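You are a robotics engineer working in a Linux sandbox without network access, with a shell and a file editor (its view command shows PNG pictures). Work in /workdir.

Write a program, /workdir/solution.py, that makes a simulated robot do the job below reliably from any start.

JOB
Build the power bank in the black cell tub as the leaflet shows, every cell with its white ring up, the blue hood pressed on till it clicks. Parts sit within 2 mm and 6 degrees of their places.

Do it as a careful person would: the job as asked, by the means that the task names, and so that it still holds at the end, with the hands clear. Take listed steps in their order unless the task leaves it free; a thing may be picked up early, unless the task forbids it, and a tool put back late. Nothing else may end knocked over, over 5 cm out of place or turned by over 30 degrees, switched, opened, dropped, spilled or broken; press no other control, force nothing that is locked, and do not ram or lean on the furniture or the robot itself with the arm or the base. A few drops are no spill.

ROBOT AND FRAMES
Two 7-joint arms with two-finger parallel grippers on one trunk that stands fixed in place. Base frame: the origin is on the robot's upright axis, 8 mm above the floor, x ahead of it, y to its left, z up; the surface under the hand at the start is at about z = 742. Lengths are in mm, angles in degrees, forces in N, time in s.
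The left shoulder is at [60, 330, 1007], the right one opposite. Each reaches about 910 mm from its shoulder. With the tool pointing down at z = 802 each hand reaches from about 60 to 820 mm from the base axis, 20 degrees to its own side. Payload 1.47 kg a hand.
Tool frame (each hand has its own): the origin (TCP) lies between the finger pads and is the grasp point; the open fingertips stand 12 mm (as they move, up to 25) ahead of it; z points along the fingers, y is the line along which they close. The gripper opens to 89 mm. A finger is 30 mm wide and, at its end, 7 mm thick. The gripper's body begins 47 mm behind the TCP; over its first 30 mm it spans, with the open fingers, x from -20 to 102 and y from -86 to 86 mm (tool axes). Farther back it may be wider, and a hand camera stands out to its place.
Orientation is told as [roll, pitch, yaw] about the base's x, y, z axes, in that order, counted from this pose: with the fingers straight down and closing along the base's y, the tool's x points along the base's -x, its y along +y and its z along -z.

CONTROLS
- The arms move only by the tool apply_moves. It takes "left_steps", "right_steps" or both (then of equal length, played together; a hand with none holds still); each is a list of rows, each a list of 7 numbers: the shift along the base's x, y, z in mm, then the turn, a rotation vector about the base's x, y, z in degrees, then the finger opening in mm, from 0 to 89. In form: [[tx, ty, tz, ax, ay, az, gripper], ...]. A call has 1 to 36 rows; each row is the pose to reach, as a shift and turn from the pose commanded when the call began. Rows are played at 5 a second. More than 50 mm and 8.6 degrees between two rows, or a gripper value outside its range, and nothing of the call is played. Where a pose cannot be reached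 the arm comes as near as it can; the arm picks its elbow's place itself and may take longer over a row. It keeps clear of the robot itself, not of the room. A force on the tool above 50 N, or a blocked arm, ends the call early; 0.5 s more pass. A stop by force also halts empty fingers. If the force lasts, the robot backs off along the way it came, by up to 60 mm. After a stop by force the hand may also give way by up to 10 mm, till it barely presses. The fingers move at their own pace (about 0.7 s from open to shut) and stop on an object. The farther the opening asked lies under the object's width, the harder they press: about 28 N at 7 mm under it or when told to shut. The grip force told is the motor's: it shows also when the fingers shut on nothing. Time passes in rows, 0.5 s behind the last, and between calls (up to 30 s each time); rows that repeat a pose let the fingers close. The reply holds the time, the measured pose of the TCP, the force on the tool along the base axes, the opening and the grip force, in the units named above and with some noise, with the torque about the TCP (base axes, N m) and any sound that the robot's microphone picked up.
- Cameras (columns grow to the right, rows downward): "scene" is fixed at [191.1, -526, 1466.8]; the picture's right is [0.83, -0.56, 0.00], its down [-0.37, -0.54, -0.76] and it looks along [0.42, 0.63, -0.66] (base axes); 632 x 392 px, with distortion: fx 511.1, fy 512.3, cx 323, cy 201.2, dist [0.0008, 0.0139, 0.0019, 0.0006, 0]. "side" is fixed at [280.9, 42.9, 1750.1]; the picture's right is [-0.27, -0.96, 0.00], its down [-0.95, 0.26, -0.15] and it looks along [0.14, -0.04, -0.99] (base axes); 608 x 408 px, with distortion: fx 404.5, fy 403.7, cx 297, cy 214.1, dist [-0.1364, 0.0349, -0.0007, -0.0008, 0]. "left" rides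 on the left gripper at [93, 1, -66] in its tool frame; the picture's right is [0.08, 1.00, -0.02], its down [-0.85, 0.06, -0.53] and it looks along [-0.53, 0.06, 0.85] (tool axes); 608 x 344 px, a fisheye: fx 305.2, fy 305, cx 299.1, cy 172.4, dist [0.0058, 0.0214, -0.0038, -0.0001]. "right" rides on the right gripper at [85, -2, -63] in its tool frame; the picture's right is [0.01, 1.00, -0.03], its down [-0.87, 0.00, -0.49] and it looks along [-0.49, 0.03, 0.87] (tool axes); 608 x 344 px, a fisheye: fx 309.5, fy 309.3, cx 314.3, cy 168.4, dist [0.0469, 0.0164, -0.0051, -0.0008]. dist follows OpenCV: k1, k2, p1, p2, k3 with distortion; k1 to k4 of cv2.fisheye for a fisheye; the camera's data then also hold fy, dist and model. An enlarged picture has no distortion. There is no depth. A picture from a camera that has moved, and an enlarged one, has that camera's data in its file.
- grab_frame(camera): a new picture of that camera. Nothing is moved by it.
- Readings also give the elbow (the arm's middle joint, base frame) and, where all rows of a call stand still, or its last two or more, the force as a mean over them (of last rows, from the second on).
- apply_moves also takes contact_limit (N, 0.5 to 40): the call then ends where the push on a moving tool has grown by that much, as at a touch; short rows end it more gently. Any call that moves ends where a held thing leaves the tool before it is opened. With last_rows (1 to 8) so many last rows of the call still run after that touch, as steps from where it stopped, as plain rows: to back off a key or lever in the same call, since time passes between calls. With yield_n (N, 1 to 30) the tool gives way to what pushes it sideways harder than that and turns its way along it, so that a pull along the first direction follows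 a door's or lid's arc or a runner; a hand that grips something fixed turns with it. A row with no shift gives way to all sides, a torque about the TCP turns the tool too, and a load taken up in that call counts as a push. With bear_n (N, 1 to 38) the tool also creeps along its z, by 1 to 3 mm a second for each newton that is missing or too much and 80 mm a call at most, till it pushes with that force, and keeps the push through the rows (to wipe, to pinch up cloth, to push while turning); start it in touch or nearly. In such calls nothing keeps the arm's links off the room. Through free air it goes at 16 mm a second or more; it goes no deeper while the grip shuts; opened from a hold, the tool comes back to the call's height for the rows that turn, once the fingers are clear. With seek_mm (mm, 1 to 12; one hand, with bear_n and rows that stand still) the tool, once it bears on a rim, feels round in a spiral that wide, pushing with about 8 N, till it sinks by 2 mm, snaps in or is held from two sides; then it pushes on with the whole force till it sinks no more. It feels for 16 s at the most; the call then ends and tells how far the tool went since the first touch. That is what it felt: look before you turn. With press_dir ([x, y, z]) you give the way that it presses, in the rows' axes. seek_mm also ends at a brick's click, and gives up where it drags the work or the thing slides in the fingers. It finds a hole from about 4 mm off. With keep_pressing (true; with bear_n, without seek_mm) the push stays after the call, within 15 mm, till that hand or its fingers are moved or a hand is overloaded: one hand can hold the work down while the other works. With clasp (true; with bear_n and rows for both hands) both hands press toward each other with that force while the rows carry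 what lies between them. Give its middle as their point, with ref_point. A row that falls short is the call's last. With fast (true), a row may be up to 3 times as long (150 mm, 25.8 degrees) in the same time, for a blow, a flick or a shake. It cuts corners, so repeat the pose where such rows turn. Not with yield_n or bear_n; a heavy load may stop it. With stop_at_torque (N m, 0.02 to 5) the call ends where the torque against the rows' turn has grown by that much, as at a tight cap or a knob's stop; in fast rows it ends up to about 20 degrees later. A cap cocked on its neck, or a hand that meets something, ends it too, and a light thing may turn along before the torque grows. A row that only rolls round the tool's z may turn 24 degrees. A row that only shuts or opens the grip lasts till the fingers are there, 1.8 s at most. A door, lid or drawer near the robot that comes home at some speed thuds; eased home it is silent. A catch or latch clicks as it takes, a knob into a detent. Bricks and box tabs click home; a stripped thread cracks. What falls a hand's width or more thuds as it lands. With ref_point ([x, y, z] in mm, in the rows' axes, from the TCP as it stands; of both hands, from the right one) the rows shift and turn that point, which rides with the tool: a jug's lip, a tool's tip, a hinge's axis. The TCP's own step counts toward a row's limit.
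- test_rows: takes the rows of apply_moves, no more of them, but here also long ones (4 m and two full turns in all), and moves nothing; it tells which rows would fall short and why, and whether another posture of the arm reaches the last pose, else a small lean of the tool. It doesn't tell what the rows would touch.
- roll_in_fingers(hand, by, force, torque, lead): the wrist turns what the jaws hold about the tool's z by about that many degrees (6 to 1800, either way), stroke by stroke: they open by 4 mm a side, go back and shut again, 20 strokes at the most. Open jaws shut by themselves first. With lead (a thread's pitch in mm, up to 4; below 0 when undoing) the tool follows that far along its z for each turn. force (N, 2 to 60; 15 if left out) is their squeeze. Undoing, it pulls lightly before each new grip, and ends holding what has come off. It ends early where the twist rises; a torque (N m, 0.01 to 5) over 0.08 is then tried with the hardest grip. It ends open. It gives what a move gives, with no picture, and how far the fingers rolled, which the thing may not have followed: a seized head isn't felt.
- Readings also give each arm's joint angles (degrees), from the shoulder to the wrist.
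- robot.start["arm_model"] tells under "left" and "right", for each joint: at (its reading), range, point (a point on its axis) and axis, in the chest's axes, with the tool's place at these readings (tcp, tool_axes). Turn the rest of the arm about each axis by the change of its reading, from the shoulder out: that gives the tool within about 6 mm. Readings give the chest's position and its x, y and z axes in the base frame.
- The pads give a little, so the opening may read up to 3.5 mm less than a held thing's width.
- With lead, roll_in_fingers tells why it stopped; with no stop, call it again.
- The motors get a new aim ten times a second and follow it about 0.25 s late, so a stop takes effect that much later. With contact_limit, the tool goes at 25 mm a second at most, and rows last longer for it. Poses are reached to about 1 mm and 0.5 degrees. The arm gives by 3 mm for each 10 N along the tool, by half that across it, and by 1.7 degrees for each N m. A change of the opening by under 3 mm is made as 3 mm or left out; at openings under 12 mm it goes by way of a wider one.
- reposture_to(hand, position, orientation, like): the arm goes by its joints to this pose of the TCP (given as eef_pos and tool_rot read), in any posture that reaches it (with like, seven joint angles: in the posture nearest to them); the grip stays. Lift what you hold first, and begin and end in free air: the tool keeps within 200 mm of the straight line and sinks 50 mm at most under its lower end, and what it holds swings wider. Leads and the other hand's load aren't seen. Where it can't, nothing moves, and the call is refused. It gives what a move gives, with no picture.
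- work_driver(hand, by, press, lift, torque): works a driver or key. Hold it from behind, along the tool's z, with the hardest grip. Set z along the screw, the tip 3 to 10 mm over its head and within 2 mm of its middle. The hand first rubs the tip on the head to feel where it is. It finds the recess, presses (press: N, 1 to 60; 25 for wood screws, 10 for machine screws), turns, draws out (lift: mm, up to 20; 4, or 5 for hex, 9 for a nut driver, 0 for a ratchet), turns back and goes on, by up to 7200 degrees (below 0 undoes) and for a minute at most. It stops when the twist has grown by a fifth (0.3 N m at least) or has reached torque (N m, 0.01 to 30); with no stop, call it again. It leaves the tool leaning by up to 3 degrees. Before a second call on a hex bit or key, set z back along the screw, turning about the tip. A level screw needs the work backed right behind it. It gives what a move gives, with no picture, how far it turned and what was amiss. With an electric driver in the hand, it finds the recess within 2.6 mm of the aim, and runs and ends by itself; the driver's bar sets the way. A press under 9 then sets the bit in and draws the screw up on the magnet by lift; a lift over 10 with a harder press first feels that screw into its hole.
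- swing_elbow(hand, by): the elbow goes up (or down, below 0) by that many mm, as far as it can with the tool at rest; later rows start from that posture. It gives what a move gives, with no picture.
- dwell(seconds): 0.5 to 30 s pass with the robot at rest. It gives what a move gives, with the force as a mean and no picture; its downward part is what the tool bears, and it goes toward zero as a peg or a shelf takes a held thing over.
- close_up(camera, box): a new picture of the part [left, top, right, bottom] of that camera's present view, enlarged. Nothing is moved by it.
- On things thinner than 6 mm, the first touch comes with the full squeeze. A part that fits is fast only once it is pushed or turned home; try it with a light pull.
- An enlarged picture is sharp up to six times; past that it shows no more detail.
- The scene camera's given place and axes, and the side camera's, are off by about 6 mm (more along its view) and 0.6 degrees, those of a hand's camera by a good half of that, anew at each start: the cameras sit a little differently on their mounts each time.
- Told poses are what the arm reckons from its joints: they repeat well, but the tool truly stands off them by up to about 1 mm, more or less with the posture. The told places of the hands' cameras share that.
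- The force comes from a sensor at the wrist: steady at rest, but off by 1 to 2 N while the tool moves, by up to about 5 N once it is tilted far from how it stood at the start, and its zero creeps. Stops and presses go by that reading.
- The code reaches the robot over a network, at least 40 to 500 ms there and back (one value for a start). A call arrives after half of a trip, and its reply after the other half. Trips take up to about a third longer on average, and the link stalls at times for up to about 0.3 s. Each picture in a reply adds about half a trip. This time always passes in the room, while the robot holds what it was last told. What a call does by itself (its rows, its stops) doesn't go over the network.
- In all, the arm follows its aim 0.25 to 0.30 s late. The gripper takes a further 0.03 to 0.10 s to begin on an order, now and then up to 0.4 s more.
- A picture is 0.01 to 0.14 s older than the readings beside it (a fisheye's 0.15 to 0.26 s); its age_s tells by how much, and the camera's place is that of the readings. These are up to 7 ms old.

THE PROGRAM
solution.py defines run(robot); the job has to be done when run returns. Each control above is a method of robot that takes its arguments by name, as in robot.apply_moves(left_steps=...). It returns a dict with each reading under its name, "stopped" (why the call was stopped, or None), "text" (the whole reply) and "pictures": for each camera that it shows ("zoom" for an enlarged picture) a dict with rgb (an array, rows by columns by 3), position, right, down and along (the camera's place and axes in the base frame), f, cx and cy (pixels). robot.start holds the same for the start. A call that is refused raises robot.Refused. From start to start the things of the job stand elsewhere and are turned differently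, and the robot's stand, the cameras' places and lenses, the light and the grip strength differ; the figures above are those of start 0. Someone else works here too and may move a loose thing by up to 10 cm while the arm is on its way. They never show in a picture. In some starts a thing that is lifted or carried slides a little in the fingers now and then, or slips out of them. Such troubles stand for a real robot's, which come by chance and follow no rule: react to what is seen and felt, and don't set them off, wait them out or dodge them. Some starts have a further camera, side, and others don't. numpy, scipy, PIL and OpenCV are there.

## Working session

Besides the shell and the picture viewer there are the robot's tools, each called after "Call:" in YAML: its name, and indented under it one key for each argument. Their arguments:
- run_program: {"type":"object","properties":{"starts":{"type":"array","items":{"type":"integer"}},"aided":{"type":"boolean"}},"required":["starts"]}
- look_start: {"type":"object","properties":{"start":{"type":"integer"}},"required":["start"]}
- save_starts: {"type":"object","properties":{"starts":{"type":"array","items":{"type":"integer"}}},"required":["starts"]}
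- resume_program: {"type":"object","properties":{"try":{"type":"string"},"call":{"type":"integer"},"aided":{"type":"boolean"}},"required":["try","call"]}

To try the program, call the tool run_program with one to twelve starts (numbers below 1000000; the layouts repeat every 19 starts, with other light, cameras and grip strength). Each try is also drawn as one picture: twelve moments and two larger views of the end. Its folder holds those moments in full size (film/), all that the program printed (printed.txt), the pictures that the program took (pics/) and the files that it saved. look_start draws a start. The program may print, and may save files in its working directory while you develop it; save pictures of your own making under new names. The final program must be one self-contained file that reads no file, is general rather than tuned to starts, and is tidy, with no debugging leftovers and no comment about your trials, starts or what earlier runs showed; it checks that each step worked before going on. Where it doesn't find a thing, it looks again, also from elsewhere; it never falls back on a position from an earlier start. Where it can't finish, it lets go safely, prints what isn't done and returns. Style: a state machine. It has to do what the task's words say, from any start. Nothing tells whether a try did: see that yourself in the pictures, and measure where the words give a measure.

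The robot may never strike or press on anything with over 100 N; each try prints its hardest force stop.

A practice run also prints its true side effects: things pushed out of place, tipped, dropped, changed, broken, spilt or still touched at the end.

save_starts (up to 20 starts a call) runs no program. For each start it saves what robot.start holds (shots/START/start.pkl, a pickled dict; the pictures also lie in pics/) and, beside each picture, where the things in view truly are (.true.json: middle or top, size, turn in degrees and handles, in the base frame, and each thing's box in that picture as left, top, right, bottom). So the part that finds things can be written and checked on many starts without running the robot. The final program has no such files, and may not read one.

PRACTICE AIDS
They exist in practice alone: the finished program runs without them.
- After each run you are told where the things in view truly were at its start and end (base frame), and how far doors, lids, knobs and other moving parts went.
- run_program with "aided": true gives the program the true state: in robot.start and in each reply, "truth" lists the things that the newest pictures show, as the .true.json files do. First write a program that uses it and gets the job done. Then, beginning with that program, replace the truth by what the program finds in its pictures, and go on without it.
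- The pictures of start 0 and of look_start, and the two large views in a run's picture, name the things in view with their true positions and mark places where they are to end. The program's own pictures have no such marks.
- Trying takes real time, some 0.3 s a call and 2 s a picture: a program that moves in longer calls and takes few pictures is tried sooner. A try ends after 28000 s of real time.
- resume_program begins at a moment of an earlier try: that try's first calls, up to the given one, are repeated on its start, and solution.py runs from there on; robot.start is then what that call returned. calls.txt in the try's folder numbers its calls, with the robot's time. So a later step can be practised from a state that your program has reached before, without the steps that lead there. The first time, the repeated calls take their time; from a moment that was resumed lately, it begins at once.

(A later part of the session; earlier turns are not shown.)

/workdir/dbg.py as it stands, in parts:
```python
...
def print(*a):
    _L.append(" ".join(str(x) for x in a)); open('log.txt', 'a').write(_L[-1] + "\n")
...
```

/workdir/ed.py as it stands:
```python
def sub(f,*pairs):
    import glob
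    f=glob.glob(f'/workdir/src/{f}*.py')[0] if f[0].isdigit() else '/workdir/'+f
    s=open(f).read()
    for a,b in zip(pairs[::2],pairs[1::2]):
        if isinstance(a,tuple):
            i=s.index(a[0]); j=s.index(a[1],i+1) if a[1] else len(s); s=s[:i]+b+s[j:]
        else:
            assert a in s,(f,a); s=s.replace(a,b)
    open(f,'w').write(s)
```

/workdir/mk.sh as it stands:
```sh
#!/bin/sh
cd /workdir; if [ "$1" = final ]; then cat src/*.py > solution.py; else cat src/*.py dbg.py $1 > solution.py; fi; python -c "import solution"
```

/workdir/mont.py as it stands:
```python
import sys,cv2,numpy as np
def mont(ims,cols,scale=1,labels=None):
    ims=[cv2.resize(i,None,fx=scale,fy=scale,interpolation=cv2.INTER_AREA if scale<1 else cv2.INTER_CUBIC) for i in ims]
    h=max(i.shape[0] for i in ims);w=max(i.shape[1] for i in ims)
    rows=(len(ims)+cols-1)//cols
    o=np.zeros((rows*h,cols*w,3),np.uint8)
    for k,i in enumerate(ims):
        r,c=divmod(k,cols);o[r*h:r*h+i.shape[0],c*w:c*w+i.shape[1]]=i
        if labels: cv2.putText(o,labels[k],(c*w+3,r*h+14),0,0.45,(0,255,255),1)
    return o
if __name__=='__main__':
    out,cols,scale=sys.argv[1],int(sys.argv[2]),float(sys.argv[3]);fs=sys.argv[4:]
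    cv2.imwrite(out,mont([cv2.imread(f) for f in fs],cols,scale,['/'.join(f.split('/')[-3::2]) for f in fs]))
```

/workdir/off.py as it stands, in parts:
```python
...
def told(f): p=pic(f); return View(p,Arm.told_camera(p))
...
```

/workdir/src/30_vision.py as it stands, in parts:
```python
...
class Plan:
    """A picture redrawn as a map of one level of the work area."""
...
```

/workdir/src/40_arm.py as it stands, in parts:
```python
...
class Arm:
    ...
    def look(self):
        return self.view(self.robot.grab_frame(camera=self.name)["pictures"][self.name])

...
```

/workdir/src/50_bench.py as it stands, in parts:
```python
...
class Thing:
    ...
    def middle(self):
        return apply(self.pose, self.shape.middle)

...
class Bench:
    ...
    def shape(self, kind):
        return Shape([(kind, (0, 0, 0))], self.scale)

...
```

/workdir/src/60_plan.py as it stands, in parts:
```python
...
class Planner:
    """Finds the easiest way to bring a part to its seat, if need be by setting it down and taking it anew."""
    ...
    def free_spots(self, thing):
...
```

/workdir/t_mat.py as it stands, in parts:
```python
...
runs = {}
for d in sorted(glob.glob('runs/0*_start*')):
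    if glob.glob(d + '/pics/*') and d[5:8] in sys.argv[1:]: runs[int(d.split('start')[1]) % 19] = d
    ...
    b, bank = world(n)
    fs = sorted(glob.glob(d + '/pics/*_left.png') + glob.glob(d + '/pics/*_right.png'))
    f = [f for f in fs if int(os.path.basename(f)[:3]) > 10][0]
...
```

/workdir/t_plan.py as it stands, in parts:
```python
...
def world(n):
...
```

```bash
cd /workdir && cat src/70*.py
```

```text
# ---------------------------------------------------------------- the state machine

State = enum.Enum("State", "SURVEY PLAN EXAMINE APPROACH GRASP ALIGN INSERT ADJUST SET_DOWN CHECK PRESS "
                           "AUDIT UNCOVER SEARCH RECOVER FINISH GIVE_UP DONE")
TOLERANCE = 2.0  # how far the job lets a part sit from its place


class Builder:
    def __init__(self, robot):
        self.bench = Bench(robot)
        self.done, self.views, self.stops, self.jams, self.reason = [], [], [], [], ""
        self.setbacks = self.tries = self.regrips = self.relapses = 0
        self.step = self.planner = self.bank = self.part = self.move = self.hold = self.goal = None

    @property
    def remaining(self):
        return [step for step in STEPS if step not in self.done]

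    @property
    def arm(self):
        return self.bench.working

    @property
    def free_to_look(self):
        return [self.arm] if self.arm.holding else self.bench.ready

    def run(self):
        state = State.SURVEY
        while state is not State.DONE:
            try:
                state = getattr(self, state.name.lower())()
            except Slipped:
                self.part.pose = self.arm.tool @ self.hold
                self.part.forget()
                state = self.setback(f"the {self.part.kind} slipped out of the fingers", State.RECOVER)
            except Stuck as trouble:
                state, self.reason = State.GIVE_UP, str(trouble)
            except Exception as trouble:  # a blocked move, a refused call or a picture that can't be made out
                state = self.setback(str(trouble), State.RECOVER)

    def setback(self, reason, state, weight=1):
        print("Setback:", reason)
        self.setbacks, self.reason = self.setbacks + weight, reason
        return state if self.setbacks < 14 else State.GIVE_UP

    def fumble(self, reason):
        self.part.examined, self.part.fumbles = False, self.part.fumbles + 1
        return self.setback(reason, State.RECOVER)

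    def lose(self, thing):
        thing.forget()
        return self.setback(f"the {thing.kind} isn't where it was", State.AUDIT)

    # ------------------------------------------------------------ looking

    def clear_above(self, tool, margin=8):
        """The tool pose, raised till the hand and its load keep that far from everything."""
        arm = self.arm
        obstacles = self.bench.obstacles()
        for _ in range(36):
            load = self.part.shape.boxes(tool @ self.hold) if arm.holding else []
            if box_gaps(arm.boxes(tool, arm.opening) + load, obstacles).min() > margin:
                break
            tool = shifted(tool, 4 * Z)
        return tool

    def lowered(self, way):
        """The way brought down to a little above what lies beneath it, as parts are best carried."""
        heights = [self.clear_above(at_height(p, self.bench.table + 45), 25)[2, 3] for p in way]
        return [at_height(p, min(z, p[2, 3])) for p, z in zip(way, ndimage.maximum_filter1d(heights, 3))]

    def go(self, target):
        """Takes the hand to the target: straight if that is near, else over the things on the way."""
        arm = self.arm
        if length((target - arm.aim)[:2, 3]) < 75 and length(turn_vector(target @ inverse(arm.aim))) < 15:
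            height = max(target[2, 3], arm.aim[2, 3])
            arm.line(at_height(arm.aim, height), at_height(target, height), target, stride=25, settle=3)
        elif arm.holding:
            hanging = max(p[2, 3] - apply(p @ self.hold, self.part.shape.corners)[:, 2].min()
                          for p in between(arm.aim, target, 1000))
            arm.travel(target, self.bench.table + 100 + max(hanging, 35), lowered=self.lowered)
        else:
            arm.travel(target, self.bench.table + 135)

    def measure(self, shape, place, tool, blinds, order=(1, 0), field=0):
        """Looks at a shape from two places near the tool pose, which moves with it."""
        relative, self.views, places = inverse(place) @ tool, [], []
        aside = np.clip(self.arm.mount[0, 3] - 10 - apply(inverse(relative), shape.corners)[:, 0].max(), 25, 55)
        for far in order:
            self.go(self.clear_above(self.arm.within_reach(place @ relative @ pose([-aside * far, 0, -14 - 46 * far]))))
            self.views.append(self.arm.close_up(apply(place, shape.middle), max(shape.size + 24, field)))
            fit = locate(self.views[-1].behind(blinds), shape, place, 12)
            if fit.score < 0.3 or fit.seen < 25:
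                return NO_FIT
            place = fit.pose
            places.append(place)
        return from_two_sides([view.behind(blinds) for view in self.views], shape, places)

    def stray(self):
        """How far the last views show the part beside or above its seat, going by the parts right beneath it."""
        part, bank, guides = self.part, self.bank, self.step.guides
        near, far = (view.behind(part.shape.blinds(part.pose) + bank.blinds_for(guides)) for view in self.views)
        base = locate(far, bank.shape_of(guides), bank.pose, 7)
        if base.score > FAIR_FIT:
            base = fit_pose([near, far], bank.shape_of(guides), base.pose, LEVEL, (1.0, 0.5))
        if base.score < GOOD_FIT:
            return 0.0
        x, y, z = part.middle - apply(base.pose @ inverse(bank.pose) @ bank.seat(self.step), part.shape.middle)
        return length([x, y, max(z, 0)])

    def measure_hold(self):
        """Updates how the part sits in the fingers, between which it may have slid or turned."""
        arm, shape = self.arm, self.part.shape
        arm.load = []
        view = arm.close_up(apply(arm.tool @ self.hold, shape.middle), shape.size + 20)
        place, axes = view.tool @ self.hold, view.tool[:3, :3]
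        fit = fit_pose([view], shape, place, (0.4, 0.5, 0.3, 0.5, 1.0, 1.0), axes=axes)
        starts = [view.tool @ pose([x, 0, z], turn(Y * a)) @ self.hold
                  for x, z in ((0, 0), (3, 3), (-3, -3)) for a in (0, -8, 8)]
        slid = best_fit(fit_pose([view], shape, place, (3, 0.5, 3, 0.5, 10, 1.0), (4.0, 2.0, 1.0, 0.5), axes, start)
                        for start in starts)
        fit = slid if slid.score > fit.score + 0.15 else fit
        if fit.score > FAIR_FIT:
            self.hold = inverse(view.tool) @ fit.pose
        arm.load = shape.blinds(self.hold)

    def count_cells(self, view):
        """Brings the list of done steps in line with the rings that the view shows in the tub; tells if it changed."""
        bench, before = self.bench, self.done
        for step in STEPS[:len(POCKETS)] if len(self.done) <= len(POCKETS) else ():
            top = self.bank.seat(step) @ pose(Z * CELL_LENGTH * bench.scale)
            fit = fit_pose([view], bench.shape("ring"), top, FLAT)
            missing = [thing for thing in bench.lost if thing.kind == "cell"]
            if fit.hidden < 0.4 and fit.score < 0.35 and step in self.done:
                self.take_back(step)
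            elif fit.hidden < 0.4 and fit.score > 0.85 and step not in self.done and missing:
                self.count_in(step, missing[0])
        return self.done != before

    # ------------------------------------------------------------ keeping track

    def count_in(self, step, part):
        self.bench.things.remove(part)
        self.done = [other for other in STEPS if other in (*self.done, step)]
        self.bank.fill(self.done)

    def take_back(self, step):
        self.bench.things.append(self.seated(step))
        self.bench.things[-1].forget()
        self.done = [other for other in self.done if other != step]
        self.bank.fill(self.done)
        self.relapses += 1
        if self.relapses > 12:
            raise Stuck("the parts don't stay in the bank")

    def seated(self, step):
        return Thing(step.kind, self.bench.shape(step.kind), self.bank.seat(step))

    def tick_off(self):
        self.count_in(self.step, self.part)
        self.setbacks, self.regrips, self.jams = 0, 0, []
        return State.PLAN

    # ------------------------------------------------------------ handling

    def next_move(self, part, by_table=False):
        held_by = self.move.grip if part.held else None
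        if held_by and held_by.rough:
            return self.planner.clearing(part, 0, held_by)
        if not part.held and abs(part.pose[2, 2]) < 0.9:
            part.pose = turned_like(part.kind, part.pose, pose(axes=ON_RIGHT))
        seat = shifted(self.bank.seat(self.step), Z * self.step.release)
        return self.planner.plan(part, seat, 0.5 * self.setbacks, self.jams, held_by, by_table)

    def let_go(self):
        arm, part = self.arm, self.part
        if arm.force[2] > 2:
            arm.back_off(0.3 * arm.force[2] - 0.3)
        part.pose, part.held = arm.tool @ self.hold, False
        arm.holding, arm.load = False, []
        arm.grip(narrow_opening(max(self.move.grip.width, arm.width)))
        arm.line(self.clear_above(shifted(arm.aim, 8 * Z)), stride=8)

    # ------------------------------------------------------------ the states

    def survey(self):
        bench = self.bench
        bench.survey()
        tub = next(thing for thing in bench.things if thing.kind == "tub")
        front = min((tub.pose @ spin for spin in spins("tub")), key=lambda p: p[0, 1])
        self.bank = bench.things[bench.things.index(tub)] = Bank(front, bench.scale, bench.table)
        self.planner = Planner(bench)
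        return State.PLAN

    def plan(self):
        """Chooses the part for the next step, the hand and the grip."""
        if not self.remaining:
            return State.FINISH
        if self.arm.holding:
            due = self.part.kind == self.remaining[0].kind
            self.step = self.remaining[0] if due else self.step
            put_back = self.move._replace(end=self.move.start, final=False)
            self.move = self.next_move(self.part, self.tries > 1 or not due) or put_back
            return State.ALIGN if self.move.final else State.SET_DOWN
        self.step = self.remaining[0]
        alike = sorted((thing for thing in self.bench.others() if thing.kind == self.step.kind),
                       key=lambda thing: length((thing.middle - self.bank.middle)[:2]))
        if not alike:
            for thing in self.bench.lost:
                thing.mistaken_at.clear()
            return self.setback(f"the {self.step.kind} wasn't found", State.AUDIT, weight=7)
        in_the_way = length((alike[0].middle - self.bank.middle)[:2]) < 50
        ways = (True, False) if alike[0].fumbles % 3 == 2 else (False, True)
        for rough, self.part in itertools.product(ways, alike[:1] if in_the_way else alike):
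            if not self.part.examined:
                return State.EXAMINE
            move = self.planner.clearing(self.part, 0.3 * self.setbacks) if rough else self.next_move(self.part)
            if move:
                self.move, self.part.pose, self.tries = move, move.start, 0
                self.bench.use(move.grip.arm)
                return State.APPROACH
        self.part.examined = False
        return self.setback(f"no hand can get at the {self.step.kind}", State.AUDIT, weight=4)

    def examine(self):
        return State.PLAN if self.bench.examine(self.part) else self.lose(self.part)

    def approach(self):
        part, grip = self.part, self.move.grip
        self.arm.opening = wide_opening(grip.width)
        fit = self.measure(part.shape, part.pose, part.pose @ grip.tool, self.bench.blinds(part))
        fit = by_its_ends(self.views, part, fit)
        if fit.score < FAIR_FIT or length(apply(fit.pose, part.shape.middle) - part.middle) > 16:
            part.mistaken_at.append(part.middle)
            return self.lose(part)
        planned = part.pose
        part.pose = levelled(part.shape, turned_like(part.kind, fit.pose, planned))
        over_table = part.corners[:, 2].min() - self.bench.table
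        part.pose = shifted(part.pose, -Z * over_table / 2 * (abs(over_table) < 2.5))
        if length(turn_vector(part.pose @ inverse(planned))) > 20:
            return self.setback(f"the {part.kind} lies another way round", State.PLAN)
        return State.GRASP

    def grasp(self):
        arm, part, grip = self.arm, self.part, self.move.grip
        tool = part.pose @ grip.tool
        self.go(self.clear_above(shifted(tool, 12 * Z), 3))
        if arm.line(shifted(tool, 4 * Z), shifted(tool, 2 * Z), tool, stride=4, settle=1, contact_limit=4) \
                and arm.tool[2, 3] - tool[2, 3] > (3.5 if part.shape.height > 50 else 1.5):
            return self.fumble(f"the fingers met something on their way to the {part.kind}")
        self.hold = inverse(arm.tool) @ part.pose
        self.hold[1, 3] = inverse(grip.tool)[1, 3]
        alone = box_gaps([between_fingers(tool, grip.width, grip.width)], self.bench.obstacles(part))[0] > -0.7
        least, most = (1.5, OPEN) if grip.rough and alone else (grip.width - 4, grip.width + 2.5)
        arm.grip(least - 4)
        if not least < arm.width < most:
            return self.fumble(f"the fingers didn't get the {part.kind}")
        part.fumbles = 0
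        arm.holding, arm.load, part.held = least - 0.5, part.shape.blinds(self.hold), True
        arm.line(shifted(tool, 25 * Z), stride=8)
        return State.ALIGN if self.move.final else State.SET_DOWN

    def align(self):
        bank, step = self.bank, self.step
        if not bank.examined:
            return State.AUDIT
        planned = inverse(self.move.end) @ bank.seat(step)
        spin = min(spins(step.kind), key=lambda spin: length(turn_vector(planned @ spin)))
        tool = shifted(bank.seat(step) @ spin @ inverse(self.hold), Z * step.entry * self.bench.scale)
        guide = bank.shape_of(step.guides)
        fit = self.measure(guide, bank.pose, tool, self.bench.blinds(bank) + bank.blinds_for(step.guides))
        if fit.score < FAIR_FIT:
            return self.lose(bank)
        place = levelled(guide, fit.pose, within=30)
        sight = apply(place, guide.middle) - self.views[-1].eye
        bank.pose = shifted(place, sight / sight[2] * (bank.level - place[2, 3]) * (1 - 0.85 * fit.score ** 2))
        bank.level = bank.pose[2, 3]
        if self.count_cells(self.views[0].behind(self.bench.blinds(bank))):
            return self.setback("the tub holds other cells than it should", State.PLAN)
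        self.measure_hold()
        self.goal, self.stops, self.arm.heard = bank.seat(step) @ spin, [], ""
        return State.INSERT

    def insert(self):
        """Lowers the part into its seat, and lets go if it has gone deep enough."""
        arm, step = self.arm, self.step
        x, y, push = PROBES[len(self.stops)]
        seated, entry = self.goal @ inverse(self.hold) @ pose([x, y, 0]), step.entry * self.bench.scale
        clear, floor = [entry, *self.stops][-1] + 2.5, step.release or -1.2
        arm.line(at_height(seated, arm.aim[2, 3]), stride=5)
        for height, stride in [(clear, 4), (max(clear - 7, floor), 0.8)] + [(floor, 2)] * bool(clear - 7 > floor):
            if arm.line(shifted(seated, Z * height), stride=stride, settle=2, contact_limit=push):
                break
        self.stops.append(arm.tool[2, 3] - seated[2, 3])
        if self.stops[-1] < np.clip(max(self.stops) - 0.6 * entry, step.slack, step.slack + 1):
            self.let_go()
            return State.CHECK
        if len(self.stops) < len(PROBES):
            return State.ADJUST
        arm.back_off(entry + 16 - min(self.stops[-1], entry))
        self.tries, self.jams = self.tries + 1, self.jams + [seated]
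        return self.setback(f"the {step.kind} didn't go in", State.AUDIT)

    def adjust(self):
        """Lifts the stopped part a little and sights its seat again, at the height at which the rim was felt."""
        arm, bank, step = self.arm, self.bank, self.step
        arm.back_off(3.5 + 0.3 * max(arm.force[2], 0))
        felt = max(self.stops) - step.entry * self.bench.scale
        guide, guess = bank.shape_of(step.guides), shifted(bank.pose, Z * felt * (abs(felt) < 2.5))
        view = arm.close_up(apply(guess, guide.middle), guide.size + 20)
        fit = fit_pose([view.behind(self.bench.blinds(bank) + bank.blinds_for(step.guides))], guide, guess, FLAT)
        if fit.score > GOOD_FIT and fit.seen > 50:
            place = at_height(fit.pose, bank.pose[2, 3])
            self.goal, bank.pose = place @ inverse(bank.pose) @ self.goal, place
        if len(self.stops) % 3 == 0:
            self.measure_hold()
        return State.INSERT

    def set_down(self):
        arm = self.arm
        self.go(shifted(self.move.end @ inverse(self.hold), 20 * Z))
        self.measure_hold()
        tool = self.move.end @ inverse(self.hold)
        if not arm.line(shifted(tool, 4 * Z), stride=4, settle=2, contact_limit=5):
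            arm.line(shifted(tool, -3 * Z), stride=0.8, contact_limit=3)
        self.let_go()
        self.part.examined = False
        self.regrips += 1
        if self.regrips > 10:
            raise Stuck(f"the {self.part.kind} can't be turned upright")
        return State.PLAN

    def check(self):
        part = self.part
        fit = self.measure(part.shape, self.goal, self.goal @ inverse(self.hold), self.bench.blinds(part), (0, 1), 85)
        fit = by_its_ends(self.views, part, fit)
        if fit.score < FAIR_FIT:
            return self.lose(part)
        part.pose = turned_like(part.kind, fit.pose, self.goal)
        off = part.middle - apply(self.goal, part.shape.middle)
        if length(off[:2]) < 7 and length(turn_vector(part.pose @ inverse(self.goal))) < 6:
            if part.kind == "hood" or part.kind == "cell" and off[2] > 2:
                return State.PRESS
            allowed = max(self.step.slack, min(0.4 * self.setbacks, TOLERANCE))
            if part.kind == "cell" or off[2] < 3 and self.stray() < allowed:
                return self.tick_off()
        part.examined = False
        return self.setback(f"the {part.kind} doesn't sit in its place", State.PLAN)

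    def press(self):
        """Pushes on the part's top with shut fingers, giving way sideways, till it clicks or goes no deeper."""
        arm, part = self.arm, self.part
        ways = [self.bank.pose[:3, :3] @ turn(Z * yaw) @ DOWN for yaw in (90, -90)]
        tool = min((pose(part.top + Z * tip_reach(0), axes) for axes in ways), key=arm.strain)
        arm.opening = 0.0
        self.go(shifted(tool, 20 * Z))
        free = arm.force
        with contextlib.suppress(Blocked):  # the jolt of the click can end a move early
            arm.line(shifted(tool, -3 * Z), stride=2, contact_limit=4)
            for _ in range(28):
                push = arm.force - free
                if push[2] > (15 if "snap" in arm.heard else 41):
                    break
                arm.aim = arm.tool
                arm.play([shifted(arm.aim, [0.25 * push[0], 0.25 * push[1], -2.0 if push[2] < 24 else -1.0])] * 2)
        proud = arm.tool[2, 3] - tip_reach(0) - self.goal[2, 3] - part.shape.height
        arm.back_off(45)
        if proud < (2.0 if part.kind == "cell" or "snap" in arm.heard else -0.3):
            return self.tick_off()
        self.tries += 1
        return self.setback(f"the {part.kind} didn't go home", State.CHECK if self.tries < 2 else State.PLAN)

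    def audit(self):
        """Looks at the bank from above, and takes back the steps whose parts have been knocked off it."""
        bench, bank = self.bench, self.bank
        if len(self.remaining) == 1 and self.part in bench.lost:
            return State.UNCOVER
        if bank.pose is None:
            bench.find(self.free_to_look)
        if bank.pose is None:
            raise Stuck("the tub wasn't found")
        view = bench.overlook(bank, self.free_to_look)
        guess = levelled(bank.shape, at_height(bank.pose, bank.level), within=30)
        kinds = ("tub", "cell", "frame", "board")
        fit = best_fit(locate(view, bank.shape_of(kinds[:count]), guess, 20, FLAT) for count in (1, 2, 3, 4))
        if fit.score < FAIR_FIT:
            return self.lose(bank)
        bank.pose, bank.examined = fit.pose, True
        for step in self.done[:len(POCKETS) - 1:-1]:
            if bench.gone(self.seated(step), bank):
                for undone in self.done[self.done.index(step):] if step.kind == "board" else [step]:
                    self.take_back(undone)
            elif step.kind == "board":
                break
        self.count_cells(view)
        return State.SEARCH

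    def uncover(self):
        """Finds the lost hood, which may hide the bank: there it is pressed home if it sits right, else taken off."""
        bench, bank, hood = self.bench, self.bank, self.part
        bench.find(bench.ready)
        if hood.pose is None:
            return State.PLAN
        if not bench.examine(hood):
            return self.lose(hood)
        if hood.corners[:, 2].min() < bench.table + 6:
            return State.AUDIT
        beneath = hood.pose @ pose(-bench.scale * np.array(self.step.seat))
        if angle_between(beneath[:3, 2], Z) > 6 or beneath[2, 3] > bank.level + self.step.slack:
            bank.examined = False
            return State.PLAN
        bank.pose = at_height(levelled(bank.shape, beneath, within=6), bank.level)
        self.goal = bank.seat(self.step)
        return State.PRESS

    def search(self):
        self.bench.review(self.free_to_look)
        return State.PLAN

    def recover(self):
        """Takes the push off the hand, opens it if it is empty, and lifts it clear."""
        arm = self.arm
        if arm:
            if length(arm.force) > 8:
                arm.back_off(0.3 * length(arm.force))
            if self.move and not arm.holding:
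                arm.grip(wide_opening(self.move.grip.width))
            arm.back_off(max(10, self.bench.table + 160 - arm.aim[2, 3]))
        if not self.bank:
            return State.SURVEY
        return State.AUDIT if self.bench.lost else State.PLAN

    def finish(self):
        self.bench.park(self.arm)
        print("The power bank is built.")
        return State.DONE

    def give_up(self):
            if self.part and self.part.held:
                self.move = self.move._replace(end=self.move.start)
                self.set_down()
            if self.arm:
                self.bench.park(self.arm)
        print("Not done:", ", ".join(step.kind for step in self.remaining), "-", self.reason)
        return State.DONE


def run(robot):
    Builder(robot).run()
```

```bash
cd /workdir && cat src/10*.py src/20*.py src/40*.py
```

```text
"""Builds the power bank: six cells, contact frame, board, gauge, button and hood go onto the cell tub.

Lengths are in mm and angles in degrees. A pose is a 4 x 4 matrix in the base frame. Each part's own
frame has its origin in the middle of its foot and z up, as the part stands in the finished bank.
"""
import contextlib
import copy
import enum
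import functools
import itertools
from collections import namedtuple

import cv2
import numpy as np
from scipy import ndimage
from scipy.optimize import least_squares
from scipy.spatial.transform import Rotation

X, Y, Z = np.eye(3)
HANDS = ("left", "right")
DOWN = np.diag([-1.0, 1.0, -1.0])


# ---------------------------------------------------------------- geometry

def turn(vector):
    return Rotation.from_rotvec(np.asarray(vector, float), degrees=True).as_matrix()


def turn_vector(matrix):
    return Rotation.from_matrix(matrix[:3, :3]).as_rotvec(degrees=True)


def pose(position=(0, 0, 0), axes=np.eye(3)):
    result = np.eye(4)
    result[:3, :3], result[:3, 3] = axes, position
    return result


def inverse(p):
    return pose(-p[:3, :3].T @ p[:3, 3], p[:3, :3].T)


def apply(p, points):
    return np.asarray(points, float) @ p[:3, :3].T + p[:3, 3]


def shifted(p, by):
    return pose(p[:3, 3] + by, p[:3, :3])


def at_height(p, z):
    return pose([*p[:2, 3], z], p[:3, :3])


def unit(v):
    return v / np.maximum(np.linalg.norm(v, axis=-1, keepdims=True), 1e-9)


def length(v):
    return float(np.linalg.norm(v))


def angle_between(a, b):
    return float(np.degrees(np.arccos(np.clip(unit(a) @ unit(b), -1, 1))))


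def heading(v):
    return float(np.degrees(np.arctan2(v[1], v[0])))


def swing(a, b):
    """The rotation vector of the shortest turn from direction a to direction b."""
    return unit(np.cross(a, b)) * angle_between(a, b)


def spaced(points, gap, count):
    """The first few of the points that keep that gap from each other."""
    chosen = []
    for point in points:
        if len(chosen) < count and all(length(point - other) > gap for other in chosen):
            chosen.append(point)
    return chosen


def rounded_rectangle(half_x, half_y, radius):
    steps = 9 if radius > 2 else 3
    corners = []
    for quarter, (sx, sy) in enumerate([(1, 1), (-1, 1), (-1, -1), (1, -1)]):
        a = (quarter + np.linspace(0.002, 0.998, steps)) * np.pi / 2
        middle = [sx * (half_x - radius), sy * (half_y - radius)]
        corners.append(middle + radius * np.c_[np.cos(a), np.sin(a)])
    return np.concatenate(corners)


def box(low, high, place=np.eye(4)):
    """A box as five rows: its three axes, its middle and its half sizes."""
    low, high = np.minimum(low, high), np.maximum(low, high)
    return np.vstack([place[:3, :3].T, apply(place, (low + high) / 2), (high - low) / 2])


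def box_gaps(first, second):
    """For each box of the first list: a lower bound on its distance to the boxes of the second."""
    a, b = np.broadcast_arrays(np.array(first)[:, None], np.array(second)[None])
    crossed = np.cross(a[:, :, :3, None], b[:, :, None, :3]).reshape(*a.shape[:2], 9, 3)
    axes = np.concatenate([a[:, :, :3], b[:, :, :3], unit(crossed + 1e-7)], axis=2)
    gaps = np.abs(axes @ (a[:, :, 3] - b[:, :, 3])[..., None])
    for c in (a, b):
        gaps -= np.abs(axes @ c[:, :, :3].swapaxes(2, 3)) @ c[:, :, 4, :, None]
    return gaps[..., 0].max(2).min(1)


# ---------------------------------------------------------------- the parts' shapes

# A body is an upright prism whose outline shows against its background by its hue. A mark is a flat
# figure that is told from its surroundings by its hue. Both are rounded rectangles seen from above.
# facing: 1 for what counts only from above, -1 only from below.
Body = namedtuple("Body", "hue x y half_x half_y radius foot top bevel facing", defaults=(0,))
Mark = namedtuple("Mark", "hue x y half_x half_y radius z facing", defaults=(1,))

CELL_LENGTH, RACK_PITCH, RACK_FLOOR, FRAME_PLATE = 65.0, 48.1, 6.0, 7.3
POCKETS = [(x, y) for y in (10.2, -10.2) for x in (-20.4, 0.0, 20.4)]
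PORTS = [(-17.0, 10.0), (2.0, 10.0)]
GAUGE_SEAT, BUTTON_SEAT = (-10.0, -8.5), (16.0, -7.0)


def fence(hue, x, y, half_x, half_y, foot, top, wall=1.3):
    return [Body(hue, x + s * (half_x - wall / 2), y, wall / 2, half_y, 0.2, foot, top, 0.25) for s in (-1, 1)] \
        + [Body(hue, x, y + s * (half_y - wall / 2), half_x, wall / 2, 0.2, foot, top, 0.25) for s in (-1, 1)]


DRAWINGS = {
    "tub": [Body("dark", 0, 0, 34.5, 24.3, 3.0, 0, 8.8, 0.4), Body("dark", 0, 0, 32.6, 22.4, 1.1, 1.0, 30.0, 0.4)]
    + [Mark("dark", x, y, 9.45, 9.45, 4.1, 29.8) for x, y in POCKETS]
    + [Mark("bright", x, y, 4.55, 4.55, 4.55, 3.2) for x, y in POCKETS],
    "cell": [Body("green", 0, 0, 9.2, 9.2, 9.2, 0, 64.7, 0.6), Mark("white", 0, 0, 7.0, 7.0, 7.0, 64.9),
             Mark("dark", 0, 0, 4.35, 4.35, 4.35, 64.9), Mark("white", 0, 0, 8.3, 8.3, 8.3, 0, -1)],
    "ring": [Body(None, 0, 0, 9.2, 9.2, 9.2, -3, 0, 0.6), Mark("white", 0, 0, 7.0, 7.0, 7.0, -0.1)],
    "frame": [Body("bright", 0, 0, 32.45, 22.25, 1.8, 0, 7.0, 0.4), Mark("dark", 0, 0, 28.3, 18.3, 0.2, 9.1),
              Mark("dark", 0, 0, 30.55, 20.35, 1.5, 0.1, -1)] + fence("bright", 0, 0, 29.6, 19.6, 7.0, 9.2),
    "board": [Body("olive", 0, 0, 28.0, 18.0, 1.3, 0, 1.6, 0.3, -1), Mark("green", 0, 0, 27.9, 17.9, 1.3, 1.6),
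              Body(None, 19.0, 10.0, 4.1, 4.1, 1.0, 1.6, 6.7, 0.3)]
    + [Body("bright", x, y, 6.6, 2.9, 0.5, 1.6, 11.6, 0.2) for x, y in PORTS]
    + [Mark("blue", x, y + 1.06, 5.35, 1.03, 0.1, 11.6) for x, y in PORTS]
    + fence("black", *GAUGE_SEAT, 12.55, 7.05, 1.6, 4.3) + fence("black", *BUTTON_SEAT, 7.05, 7.05, 1.6, 4.3),
    "gauge": [Body("bright", 0, 0, 11.0, 5.5, 0.5, 0, 7.5, 0.2), Mark("dark", 0, 0, 10.43, 4.94, 0.1, 7.5)]
    + [Mark("bright", 4.78 * x, 0, 1.52, 3.0, 0.5, 7.5) for x in (-1.5, -0.5, 0.5, 1.5)],
    "button": [Body("orange", 0, 0, 5.5, 5.5, 5.5, 0, 7.9, 0.6), Body("orange", 0, 0, 3.7, 3.7, 3.7, 7.0, 12.6, 0.7)],
    "hood": [Body("blue", 0, 0, 34.5, 24.3, 2.9, 0, 74.6, 0.45), Mark("dark", 0, 0, 33.0, 22.9, 1.5, 0, -1)]
    + [Mark("hole", x, y, 7.85, 4.1, 0.5, 74.1) for x, y in PORTS]
    + [Mark("hole", *GAUGE_SEAT, 9.6, 3.9, 0.5, 74.1), Mark("hole", *BUTTON_SEAT, 4.95, 4.95, 4.95, 74.1)],
}


class Prism:
    """A body at a given scale: its corners, and the planes that bound it."""

    def __init__(self, body, scale=1.0):
        self.hue, self.facing = body.hue, body.facing
        x, y, half_x, half_y, radius, foot, top, bevel = np.array(body[1:9], float) * scale
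        wide = rounded_rectangle(half_x, half_y, radius) + [x, y]
        narrow = (wide - [x, y]) * [1 - bevel / half_x, 1 - bevel / half_y] + [x, y]
        layers = [(narrow, foot), (wide, foot + bevel), (wide, top - bevel), (narrow, top)]
        self.corners = np.concatenate([np.c_[ring, np.full(len(ring), z)] for ring, z in layers])
        a = np.linspace(0, 2 * np.pi, 16 if radius > 2 else 4, endpoint=False)
        self.normals = np.r_[np.c_[np.cos(a), np.sin(a), 0 * a], [Z, -Z]]
        self.offsets = (self.corners @ self.normals.T).max(0)

    def pierce(self, eye, points, grow=0.0):
        """Where the rays from the eye enter the prism (1 is at the point); infinite for those that miss."""
        slope = (points - eye) @ self.normals.T
        slope[np.abs(slope) < 1e-9] = 1e-9
        at = (self.offsets + grow - self.normals @ eye) / slope
        enter = np.where(slope < 0, at, 0).max(1)
        leave = np.where(slope > 0, at, np.inf).min(1)
        return np.where(enter < leave, enter, np.inf)


class Shape:
    """One part or several put together, each given as its kind and its place."""

    def __init__(self, parts, scale):
        self.prisms, self.marks = [], []
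        for kind, (x, y, z) in parts:
            bodies = [item for item in DRAWINGS[kind] if isinstance(item, Body)]
            own = range(len(self.prisms), len(self.prisms) + len(bodies))
            self.prisms += [Prism(b._replace(x=b.x + x, y=b.y + y, foot=b.foot + z, top=b.top + z), scale)
                            for b in bodies]
            for mark in (item for item in DRAWINGS[kind] if isinstance(item, Mark)):
                ring = rounded_rectangle(mark.half_x, mark.half_y, mark.radius) + [mark.x + x, mark.y + y]
                self.marks.append((mark.hue, np.c_[ring, np.full(len(ring), mark.z + z)] * scale, mark.facing, own))
        self.corners = np.concatenate([prism.corners for prism in self.prisms])
        low, high = self.corners.min(0), self.corners.max(0)
        self.middle, self.half, self.height = (low + high) / 2, (high - low) / 2, high[2]
        self.size = 2 * length(self.half)

    def boxes(self, place):
        return [box(prism.corners.min(0), prism.corners.max(0), place) for prism in self.prisms]

    def blinds(self, place):
        return [(prism, place) for prism in self.prisms]

    def filling(self):
        """Points spread through the shape's volume."""
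        points = [self.corners]
        for prism in self.prisms:
            spans = zip(prism.corners.min(0), prism.corners.max(0))
            ticks = [np.linspace(a, b, int(22 * (b - a) / self.size) + 2) for a, b in spans]
            grid = np.array(list(itertools.product(*ticks)))
            points.append(grid[(grid @ prism.normals.T < prism.offsets + 0.3).all(1)])
        return np.concatenate(points)

    def resting(self, x, y, level, axes):
        """The pose with these axes, the middle over x, y and the lowest point on the level."""
        middle = axes @ self.middle
        return pose([x - middle[0], y - middle[1], level - (self.corners @ axes[2]).min()], axes)


# ---------------------------------------------------------------- the arms

OPEN, WRIST, SPAN = 89.0, 247.0, 625.0


class Blocked(Exception):
    """A move can't be made, or was cut short."""


class Slipped(Exception):
    """The held part has left the fingers."""


class Stuck(Exception):
    """The job can't be carried on."""


def tip_reach(opening):
    """How far the fingertips stand ahead of the TCP; they swing on links."""
    return np.sqrt(55.0 ** 2 - ((opening - 17.9) / 2) ** 2) - 29.9


def finger_spans(opening):
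    """Both fingers' thin ends, middles and thick roots, each as two opposite corners in the tool frame."""
    tip, half = tip_reach(opening), opening / 2
    return [([-15, side * half, tip - back], [15, side * (half + thick), tip - front])
            for thick, front, back in ((7, 0, 7), (11.5, 7, 18), (15, 18, 45)) for side in (-1, 1)]


def between_fingers(tool, opening, width):
    """The box that the fingers sweep as they shut on that width."""
    return box([-15, -opening / 2, -20], [15, opening / 2, tip_reach(width)], tool)


def lean_and_yaw(p):
    lean = swing(-Z, p[:3, 2])
    return lean, heading(-(turn(-lean) @ p[:3, 0]))


def between(start, end, stride, rounds=0):
    """Poses from start to end: the tool's lean and yaw change evenly, the yaw by the short way plus rounds."""
    (lean0, yaw0), (lean1, yaw1) = lean_and_yaw(start), lean_and_yaw(end)
    spin = (yaw1 - yaw0 + 180) % 360 - 180 + 360 * rounds
    way = end[:3, 3] - start[:3, 3]
    count = int(max(1, np.ceil(length(way) / stride), np.ceil((abs(spin) + length(lean1 - lean0)) / 7.5)))
    return [pose(start[:3, 3] + way * k, turn(lean0 + (lean1 - lean0) * k) @ turn(Z * (yaw0 + spin * k)) @ DOWN)
            for k in np.arange(1, count + 1) / count]


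class Arm:
    def __init__(self, robot, name):
        self.robot, self.name, self.side = robot, name, 1 if name == "left" else -1
        self.reading = robot.start
        self.shoulder = np.array(robot.start["chest position"]) + robot.start["arm_model"][name]["point"][0]
        self.aim, self.calm = self.tool, 1  # the commanded pose, averaged from the readings since the last stop
        self.opening, self.holding, self.load = OPEN, False, []
        self.lens = robot.start["pictures"].get(name) or robot.grab_frame(camera=name)["pictures"][name]
        self.told_mount = inverse(self.tool) @ self.told_camera(self.lens)
        self.mount = self.told_mount
        self.heard, self.missed = "", []

    @property
    def tool(self):
        axes = Rotation.from_euler("xyz", self.reading[self.name + "_tool_rot"], degrees=True).as_matrix()
        return pose(self.reading[self.name + "_eef_pos"], axes @ DOWN)

    @property
    def width(self):
        return self.reading[self.name + "_grip_width"]

    @property
    def joints(self):
        return self.reading[self.name + "_joint angles"]

    @property
    def force(self):
        return np.array(self.reading[self.name + "_contact_force"])

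    def posture(self, p):
        """With the elbow up: the wrist's distance from the shoulder, its bend, and the tool's roll from its stop."""
        z = p[:3, 2]
        forearm = unit((p[:3, 3] - self.shoulder) * [1, 1, 0])
        for _ in range(4):
            back = -unit(forearm - (forearm @ z) * z)
            wrist = p[:3, 3] - WRIST * z + 76 * back - self.shoulder
            stretch = length(wrist)
            corner = np.arccos(np.clip((stretch ** 2 + 351 ** 2 - 298 ** 2) / (2 * 351 * stretch), -1, 1))
            slope = np.arcsin(wrist[2] / stretch) - corner - np.radians(12.75)
            forearm = unit(wrist * [1, 1, 0]) * np.cos(slope) + Z * np.sin(slope)
        roll = np.degrees(np.arctan2(np.cross(back, p[:3, 0]) @ z, back @ p[:3, 0])) % 360
        return stretch, angle_between(forearm, z), roll

    def strain(self, p):
        """0 for an easy pose; more near the arm's limits or poses that it missed; infinite beyond the limits."""
        stretch, bend, roll = self.posture(p)
        from_other_arm = length((apply(p, -WRIST * Z) - self.shoulder * [1, -1, 1])[:2])
        margins = np.array([(SPAN - stretch) / 60, (stretch - 170) / 90, (bend - 20) / 25, (145 - bend) / 25,
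                            (min(roll, 360 - roll) - 14) / 45, (from_other_arm - 150) / 60])
        misses = sum(((length((p - miss)[:2, 3]) < 90) + (length((p - miss)[:3, :3]) < 0.6)) ** 2
                     for miss in self.missed)
        return np.inf if margins.min() < 0 else float((np.maximum(1 - margins, 0) ** 2).sum()) + misses

    def within_reach(self, p, spare=5):
        """The pose, drawn toward the shoulder if it is too far out."""
        excess = max(0, self.posture(p)[0] - SPAN + spare)
        return shifted(p, unit((self.shoulder - p[:3, 3]) * [1, 1, 0]) * 1.2 * excess)

    def facing(self, position, roll):
        """The upright tool pose at that place, rolled that far from the stop at which the camera faces the shoulder."""
        yaw = heading(np.asarray(position) - self.shoulder) + self.side * roll
        return pose(position, turn(Z * yaw) @ DOWN)

    def boxes(self, p, opening):
        """The hand as boxes: the fingers first, then the links, body, wrist, camera and wrist joint."""
        camera, links = self.told_mount[:3, 3], opening / 2 + 42
        spans = finger_spans(opening) + [
            ([-18, 12 - links, -47], [18, links - 12, tip_reach(opening) - 45]), ([-22, -links, -95], [22, links, -47]),
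            ([-40, -55, -160], [40, 55, -77]), ([-50, -50, -300], [50, 50, -150]),
            (camera - [22, 22, 30], camera + [22, 22, 20]), ([30, -10, -150], [camera[0] + 5, 10, -80])]
        joint = p @ pose(-WRIST * Z, turn(-Z * self.posture(p)[2]))
        return [box(low, high, p) for low, high in spans] + [box([25, -100, -48], [125, 100, 42], joint)]

    def rows(self, path):
        """The poses as rows; their rotation vectors go on smoothly past half a turn."""
        rows = [np.zeros(7)]
        for p in path:
            vector = turn_vector(p @ inverse(self.aim))
            vector = min(vector, vector - 360 * unit(vector), key=lambda v: length(v - rows[-1][3:6]))
            rows.append(np.r_[p[:3, 3] - self.aim[:3, 3], vector, self.opening])
        return [row.tolist() for row in rows[1:]]

    def play(self, path, **options):
        """Runs through the poses; tells whether the arm was stopped on the way."""
        for first in range(0, len(path), 36):
            piece = path[first:first + 36]
            try:
                self.note(self.robot.apply_moves(**{self.name + "_steps": self.rows(piece)}, **options))
            except self.robot.Refused as refusal:
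                raise Blocked(str(refusal)) from refusal
            stopped, tool, goal = self.reading["stopped"], self.tool, piece[-1]
            miss, twist = tool[:3, 3] - goal[:3, 3], turn_vector(tool @ inverse(goal))
            short = length(miss) > 4 or length(twist) > 2.5
            self.calm = 1 if stopped or short else min(self.calm + 1, 10)
            self.aim = pose(goal[:3, 3] + miss / self.calm, turn(twist / self.calm) @ goal[:3, :3])
            if self.holding and self.width < self.holding:
                self.holding, self.load = False, []
                raise Slipped()
            if stopped or short:
                if options:
                    return True
                self.missed.append(path[-1])
                raise Blocked(stopped or "the arm fell short")
        return False

    def note(self, reply):
        self.reading = reply
        self.heard += " ".join(line for line in reply["text"].lower().splitlines() if line.startswith("heard"))

    def pause(self, seconds=0.5):
        self.note(self.robot.dwell(seconds=seconds))

    def through(self, targets, stride):
        return [p for start, end in itertools.pairwise([self.aim, *targets]) for p in between(start, end, stride)]

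    def line(self, *targets, stride=35.0, settle=0, **options):
        return self.play(self.through(targets, stride) + [targets[-1]] * settle, **options)

    def back_off(self, by):
        """Rises from a push; the arm springs back meanwhile, so it gets less far than told."""
        with contextlib.suppress(Blocked):
            self.line(shifted(self.aim, by * Z), stride=8, settle=2)

    def grip(self, opening):
        self.opening = float(np.clip(opening, 0, OPEN))
        self.play([self.aim] * 3)

    def reaches(self, path):
        rows = self.rows(path)[::-max(3, len(path) // 30 + 1)][::-1]
        return "fall short" not in self.robot.test_rows(**{self.name + "_steps": rows})["text"]

    def raise_elbow(self):
        with contextlib.suppress(self.robot.Refused):
            self.note(self.robot.swing_elbow(hand=self.name, by=200))
        self.aim, self.calm = self.tool, 1

    def travel(self, target, height, settle=3, lowered=None):
        """Goes up to the height, across and down to the target, turning the way that the last joint allows.

        Long moves let the elbow sag sideways, which costs reach; then it is raised first.
        lowered, if given, makes a lower way of the way across.
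        """
        up, over = (at_height(p, max(height, p[2, 3])) for p in (self.aim, target))
        for _ in range(2):
            if 32 < abs(self.joints[2]) < 148 and abs(self.joints[1]) > 15:
                self.line(up)
                self.raise_elbow()
        roll, stride = 180 - self.side * self.joints[6], 22 if self.holding else 36

        def roll_miss(path):
            rolls = np.unwrap([roll] + [self.posture(p)[2] for p in path[::-2][::-1]], period=360)
            return abs(rolls[-1] - 180)

        ways = sorted(([up, *between(up, over, stride - 1, rounds)] for rounds in (0, 1, -1)), key=roll_miss)
        for way in ([lowered(ways[0])] if lowered else []) + ways[:2]:
            path = self.through([*way, target], stride)
            if self.reaches(path):
                self.play(path + [target] * settle)
                return
        self.line(at_height(up, max(height + 50, up[2, 3])))
        angles = Rotation.from_matrix(target[:3, :3] @ DOWN).as_euler("xyz", degrees=True)
        elbow_up = [-self.side * heading(target[:3, 3] - self.shoulder), 10, 0, 100, 0, 70,
                    self.side * float(180 - self.posture(target)[2])]
        position = self.within_reach(shifted(over, 50 * Z))[:3, 3]
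        try:
            self.note(self.robot.reposture_to(hand=self.name, position=position.tolist(), orientation=angles.tolist(),
                                              like=elbow_up))
        except self.robot.Refused as refusal:
            self.missed.append(target)
            raise Blocked(str(refusal)) from refusal
        self.aim = self.tool
        self.line(target, settle=settle)

    @staticmethod
    def told_camera(picture):
        axes = Rotation.from_matrix(np.array([picture["right"], picture["down"], picture["along"]]).T)
        return pose(picture["position"], axes.as_matrix())

    def view(self, picture):
        tool = self.told_camera(picture) @ inverse(self.told_mount)
        fingers = []
        links = [([-15, side * self.width / 2, -60], [15, side * (self.width / 2 + 35), tip_reach(self.width) - 42])
                 for side in (-1, 1)]
        for low, high in finger_spans(self.width) + links:
            (x, y, z), (half_x, half_y, half_z) = box(low, high)[3:]
            fingers.append((Prism(Body(None, x, y, half_x + 1, half_y, 0.1, z - half_z, z + half_z, 0.1)), tool))
        view = View(picture, tool @ self.mount, fingers + [(prism, tool @ hold) for prism, hold in self.load])
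        view.tool = tool
        return view

    def look(self):
        return self.view(self.robot.grab_frame(camera=self.name)["pictures"][self.name])

    def close_up(self, point, size):
        """An enlarged picture of what lies within that size round the point."""
        wide, point = View(self.lens, self.tool @ self.mount), np.asarray(point)
        half = float(np.clip(size / 2 * wide.pixels_per_mm(point), 36, wide.extent.min() / 2 - 1))
        middle = np.clip(wide.project(point), half, wide.extent - half)
        frame = [int(v) for v in (*(middle - half), *(middle + half))]
        return self.view(self.robot.close_up(camera=self.name, box=frame)["pictures"]["zoom"])
```

```bash
cd /workdir && cp -r src old/src_053 && python - <<'E'
from ed import sub
sub('50', '''        self.things, self.stands, self.leaflet, self.outline = [], {}, [], []''', '''        self.things, self.stands, self.leaflet, self.outline = [], {}, [], None''',
'''                self.outline += list(foot)
                return
''', '''                return

    def find_mat(self):
        """Notes the outline within which parts can be set down: that of the mat round the things."""
        places = np.array([thing.middle[:2] for thing in self.things])
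        mat = Plan(self.working.look(), self.table).mat(places)
        mat = mat[((mat > places.min(0) - 90) & (mat < places.max(0) + 90)).all(1)]
        self.outline = cv2.convexHull(np.r_[mat, places].astype(np.float32))
''',
'''        frame, board, button, gauge = parts[2:]
''', '''        self.find_mat()
        frame, board, button, gauge = parts[2:]
''',
'''        self.outline += [thing.middle[:2] for thing in self.things]
''', '')
sub('60', '''        hull = cv2.convexHull(np.array(bench.outline, np.float32))
''', '', '''if cv2.pointPolygonTest(hull, (x, y), True) > -25])''', '''if cv2.pointPolygonTest(bench.outline, (x, y), True) > 35])''')
E
cat > t_spots.py <<'E'
from t_plan import *
import os
runs = {}
for d in sorted(glob.glob('runs/0*_start*')):
    if glob.glob(d + '/pics/*') and d[5:8] in sys.argv[1:]: runs[int(d.split('start')[1]) % 19] = d
ims = []
for n, d in sorted(runs.items()):
    b, bank = world(n)
    fs = sorted(glob.glob(d + '/pics/*_left.png') + glob.glob(d + '/pics/*_right.png'))
    f = [f for f in fs if int(os.path.basename(f)[:3]) > 10][0]
    v = told(f); pl = Plan(v, b.table)
    class A: look = staticmethod(lambda: v)
    w = b.working; b.working = A; b.find_mat(); b.working = w
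    pickle.dump(b.outline, open(f'shots/{n}/outline.pkl', 'wb'))
    im = np.zeros((667, 750, 3), np.uint8); o = ((pl.points[0, 0, :2] - Plan.LOW) / 1.2).astype(int)
    r = (np.clip(pl.rgb[..., ::-1], 0, 255) * pl.open[..., None]).astype(np.uint8)[:667 - o[0], :750 - o[1]]; im[o[0]:o[0] + r.shape[0], o[1]:o[1] + r.shape[1]] = r
    px = lambda p: ((np.array(p) - Plan.LOW) / 1.2)[:, ::-1].astype(np.int32)
    cv2.polylines(im, [px(b.outline[:, 0])], True, (0, 255, 0), 4)
    P = Planner(b); hood = b.things[10]; cell = b.things[0]
    sh, sc = P.free_spots(hood), P.free_spots(cell)
    for p in px(sh) if sh else []: cv2.circle(im, tuple(map(int, p)), 16, (255, 128, 0), 5)
    for p in px(sc) if sc else []: cv2.circle(im, tuple(map(int, p)), 7, (0, 0, 255), -1)
    print(n, d, len(sh), len(sc), flush=True)
    im = cv2.resize(im[::-1, ::-1][100:], (300, 227), interpolation=cv2.INTER_AREA); cv2.putText(im, str(n), (4, 18), 0, .6, (0, 255, 255), 2); ims.append(im)
ims += [ims[0] * 0] * (-len(ims) % 5)
cv2.imwrite('m.png', np.vstack([np.hstack(ims[i:i + 5]) for i in range(0, len(ims), 5)]))
E
./mk.sh && cat off.py | head -30 && python t_spots.py 049 050 051
```

```text
import sys,pickle,time,glob,json
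for _f in sorted(glob.glob('/workdir/src/*.py')): exec(compile(open(_f).read(),_f,'exec'))
from mont import mont
np.set_printoptions(suppress=True,linewidth=170,precision=2)
def pic(f):
    d=json.load(open(f[:-4]+'.json')); d={k:np.array(v) if isinstance(v,list) else v for k,v in d.items()}; d['rgb']=cv2.imread(f)[...,::-1]; return d
def told(f): p=pic(f); return View(p,Arm.told_camera(p))
def draw(v,sh,P,gam=.8,im=None):
    if im is None: im=(255*(np.clip(v.rgb[...,::-1],0,255)/255)**gam).astype(np.uint8).copy()
    if P is None: return im
    e=visible_edges(v,sh,P)
    if len(e.points)==0: return im
    g,c=match_edges(v,e,4)
    for p,gg,k in zip(e.pixels,g,c): cv2.circle(im,tuple(int(t) for t in np.rint(p*16)),22,(0,255,0) if k>.2 and abs(gg)<2 else (0,0,255),-1,cv2.LINE_AA,4)
    return im
def show(ims,cols=3,sc=.7,labels=None): cv2.imwrite('/tmp/m.png',mont(ims,cols,sc,labels))
def _prism(d): p=Prism.__new__(Prism); p.__dict__.update({'facing':0,**d}); return p
def load(run,n):
    tag,pic,cam,tool,bl,sh,guess,P=pickle.load(open(f'/workdir/runs/{run}/v{n:03d}.pkl','rb'))
    pic['rgb']=cv2.imdecode(pic['rgb'],1); v=View(pic,cam,[(_prism(p),w) for p,w in bl]); v.tool=tool
    S=Shape.__new__(Shape); S.__dict__.update(sh); S.prisms=[_prism(p) for p in S.prisms]; S.marks=[(*m,range(99))[:4] for m in S.marks]
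    return v,S,guess,P
def pairs(run):
    L=open(f'/workdir/runs/{run}/log.txt').read().splitlines(); out=[]; s=1
    for i,l in enumerate(L):
        w=l.split()
        if w and w[0]=='scale': s=float(w[1])
        if w and w[0].isupper() and 't=' in l: state,kind,arm=w[:3]
        if w and w[0]=='joint' and L[i-1].split()[0][0]=='v' and L[i-2].split()[0][0]=='v': out.append((state,kind,arm,s,int(L[i-2].split()[0][1:]),int(L[i-1].split()[0][1:])))
    return out
0 runs/050_start152 4 6
1 runs/050_start134 6 6
2 runs/051_start154 6 6
3 runs/051_start155 5 6
4 runs/051_start156 5 6
5 runs/051_start157 4 5
6 runs/051_start158 4 6
7 runs/051_start159 4 6
8 runs/051_start160 6 6
9 runs/051_start161 5 6
10 runs/051_start162 5 6
11 runs/051_start163 5 6
12 runs/051_start164 6 6
13 runs/051_start165 6 6
14 runs/049_start147 6 6
15 runs/049_start148 4 6
16 runs/050_start130 6 6
17 runs/050_start131 5 6
18 runs/050_start132 6 6
```

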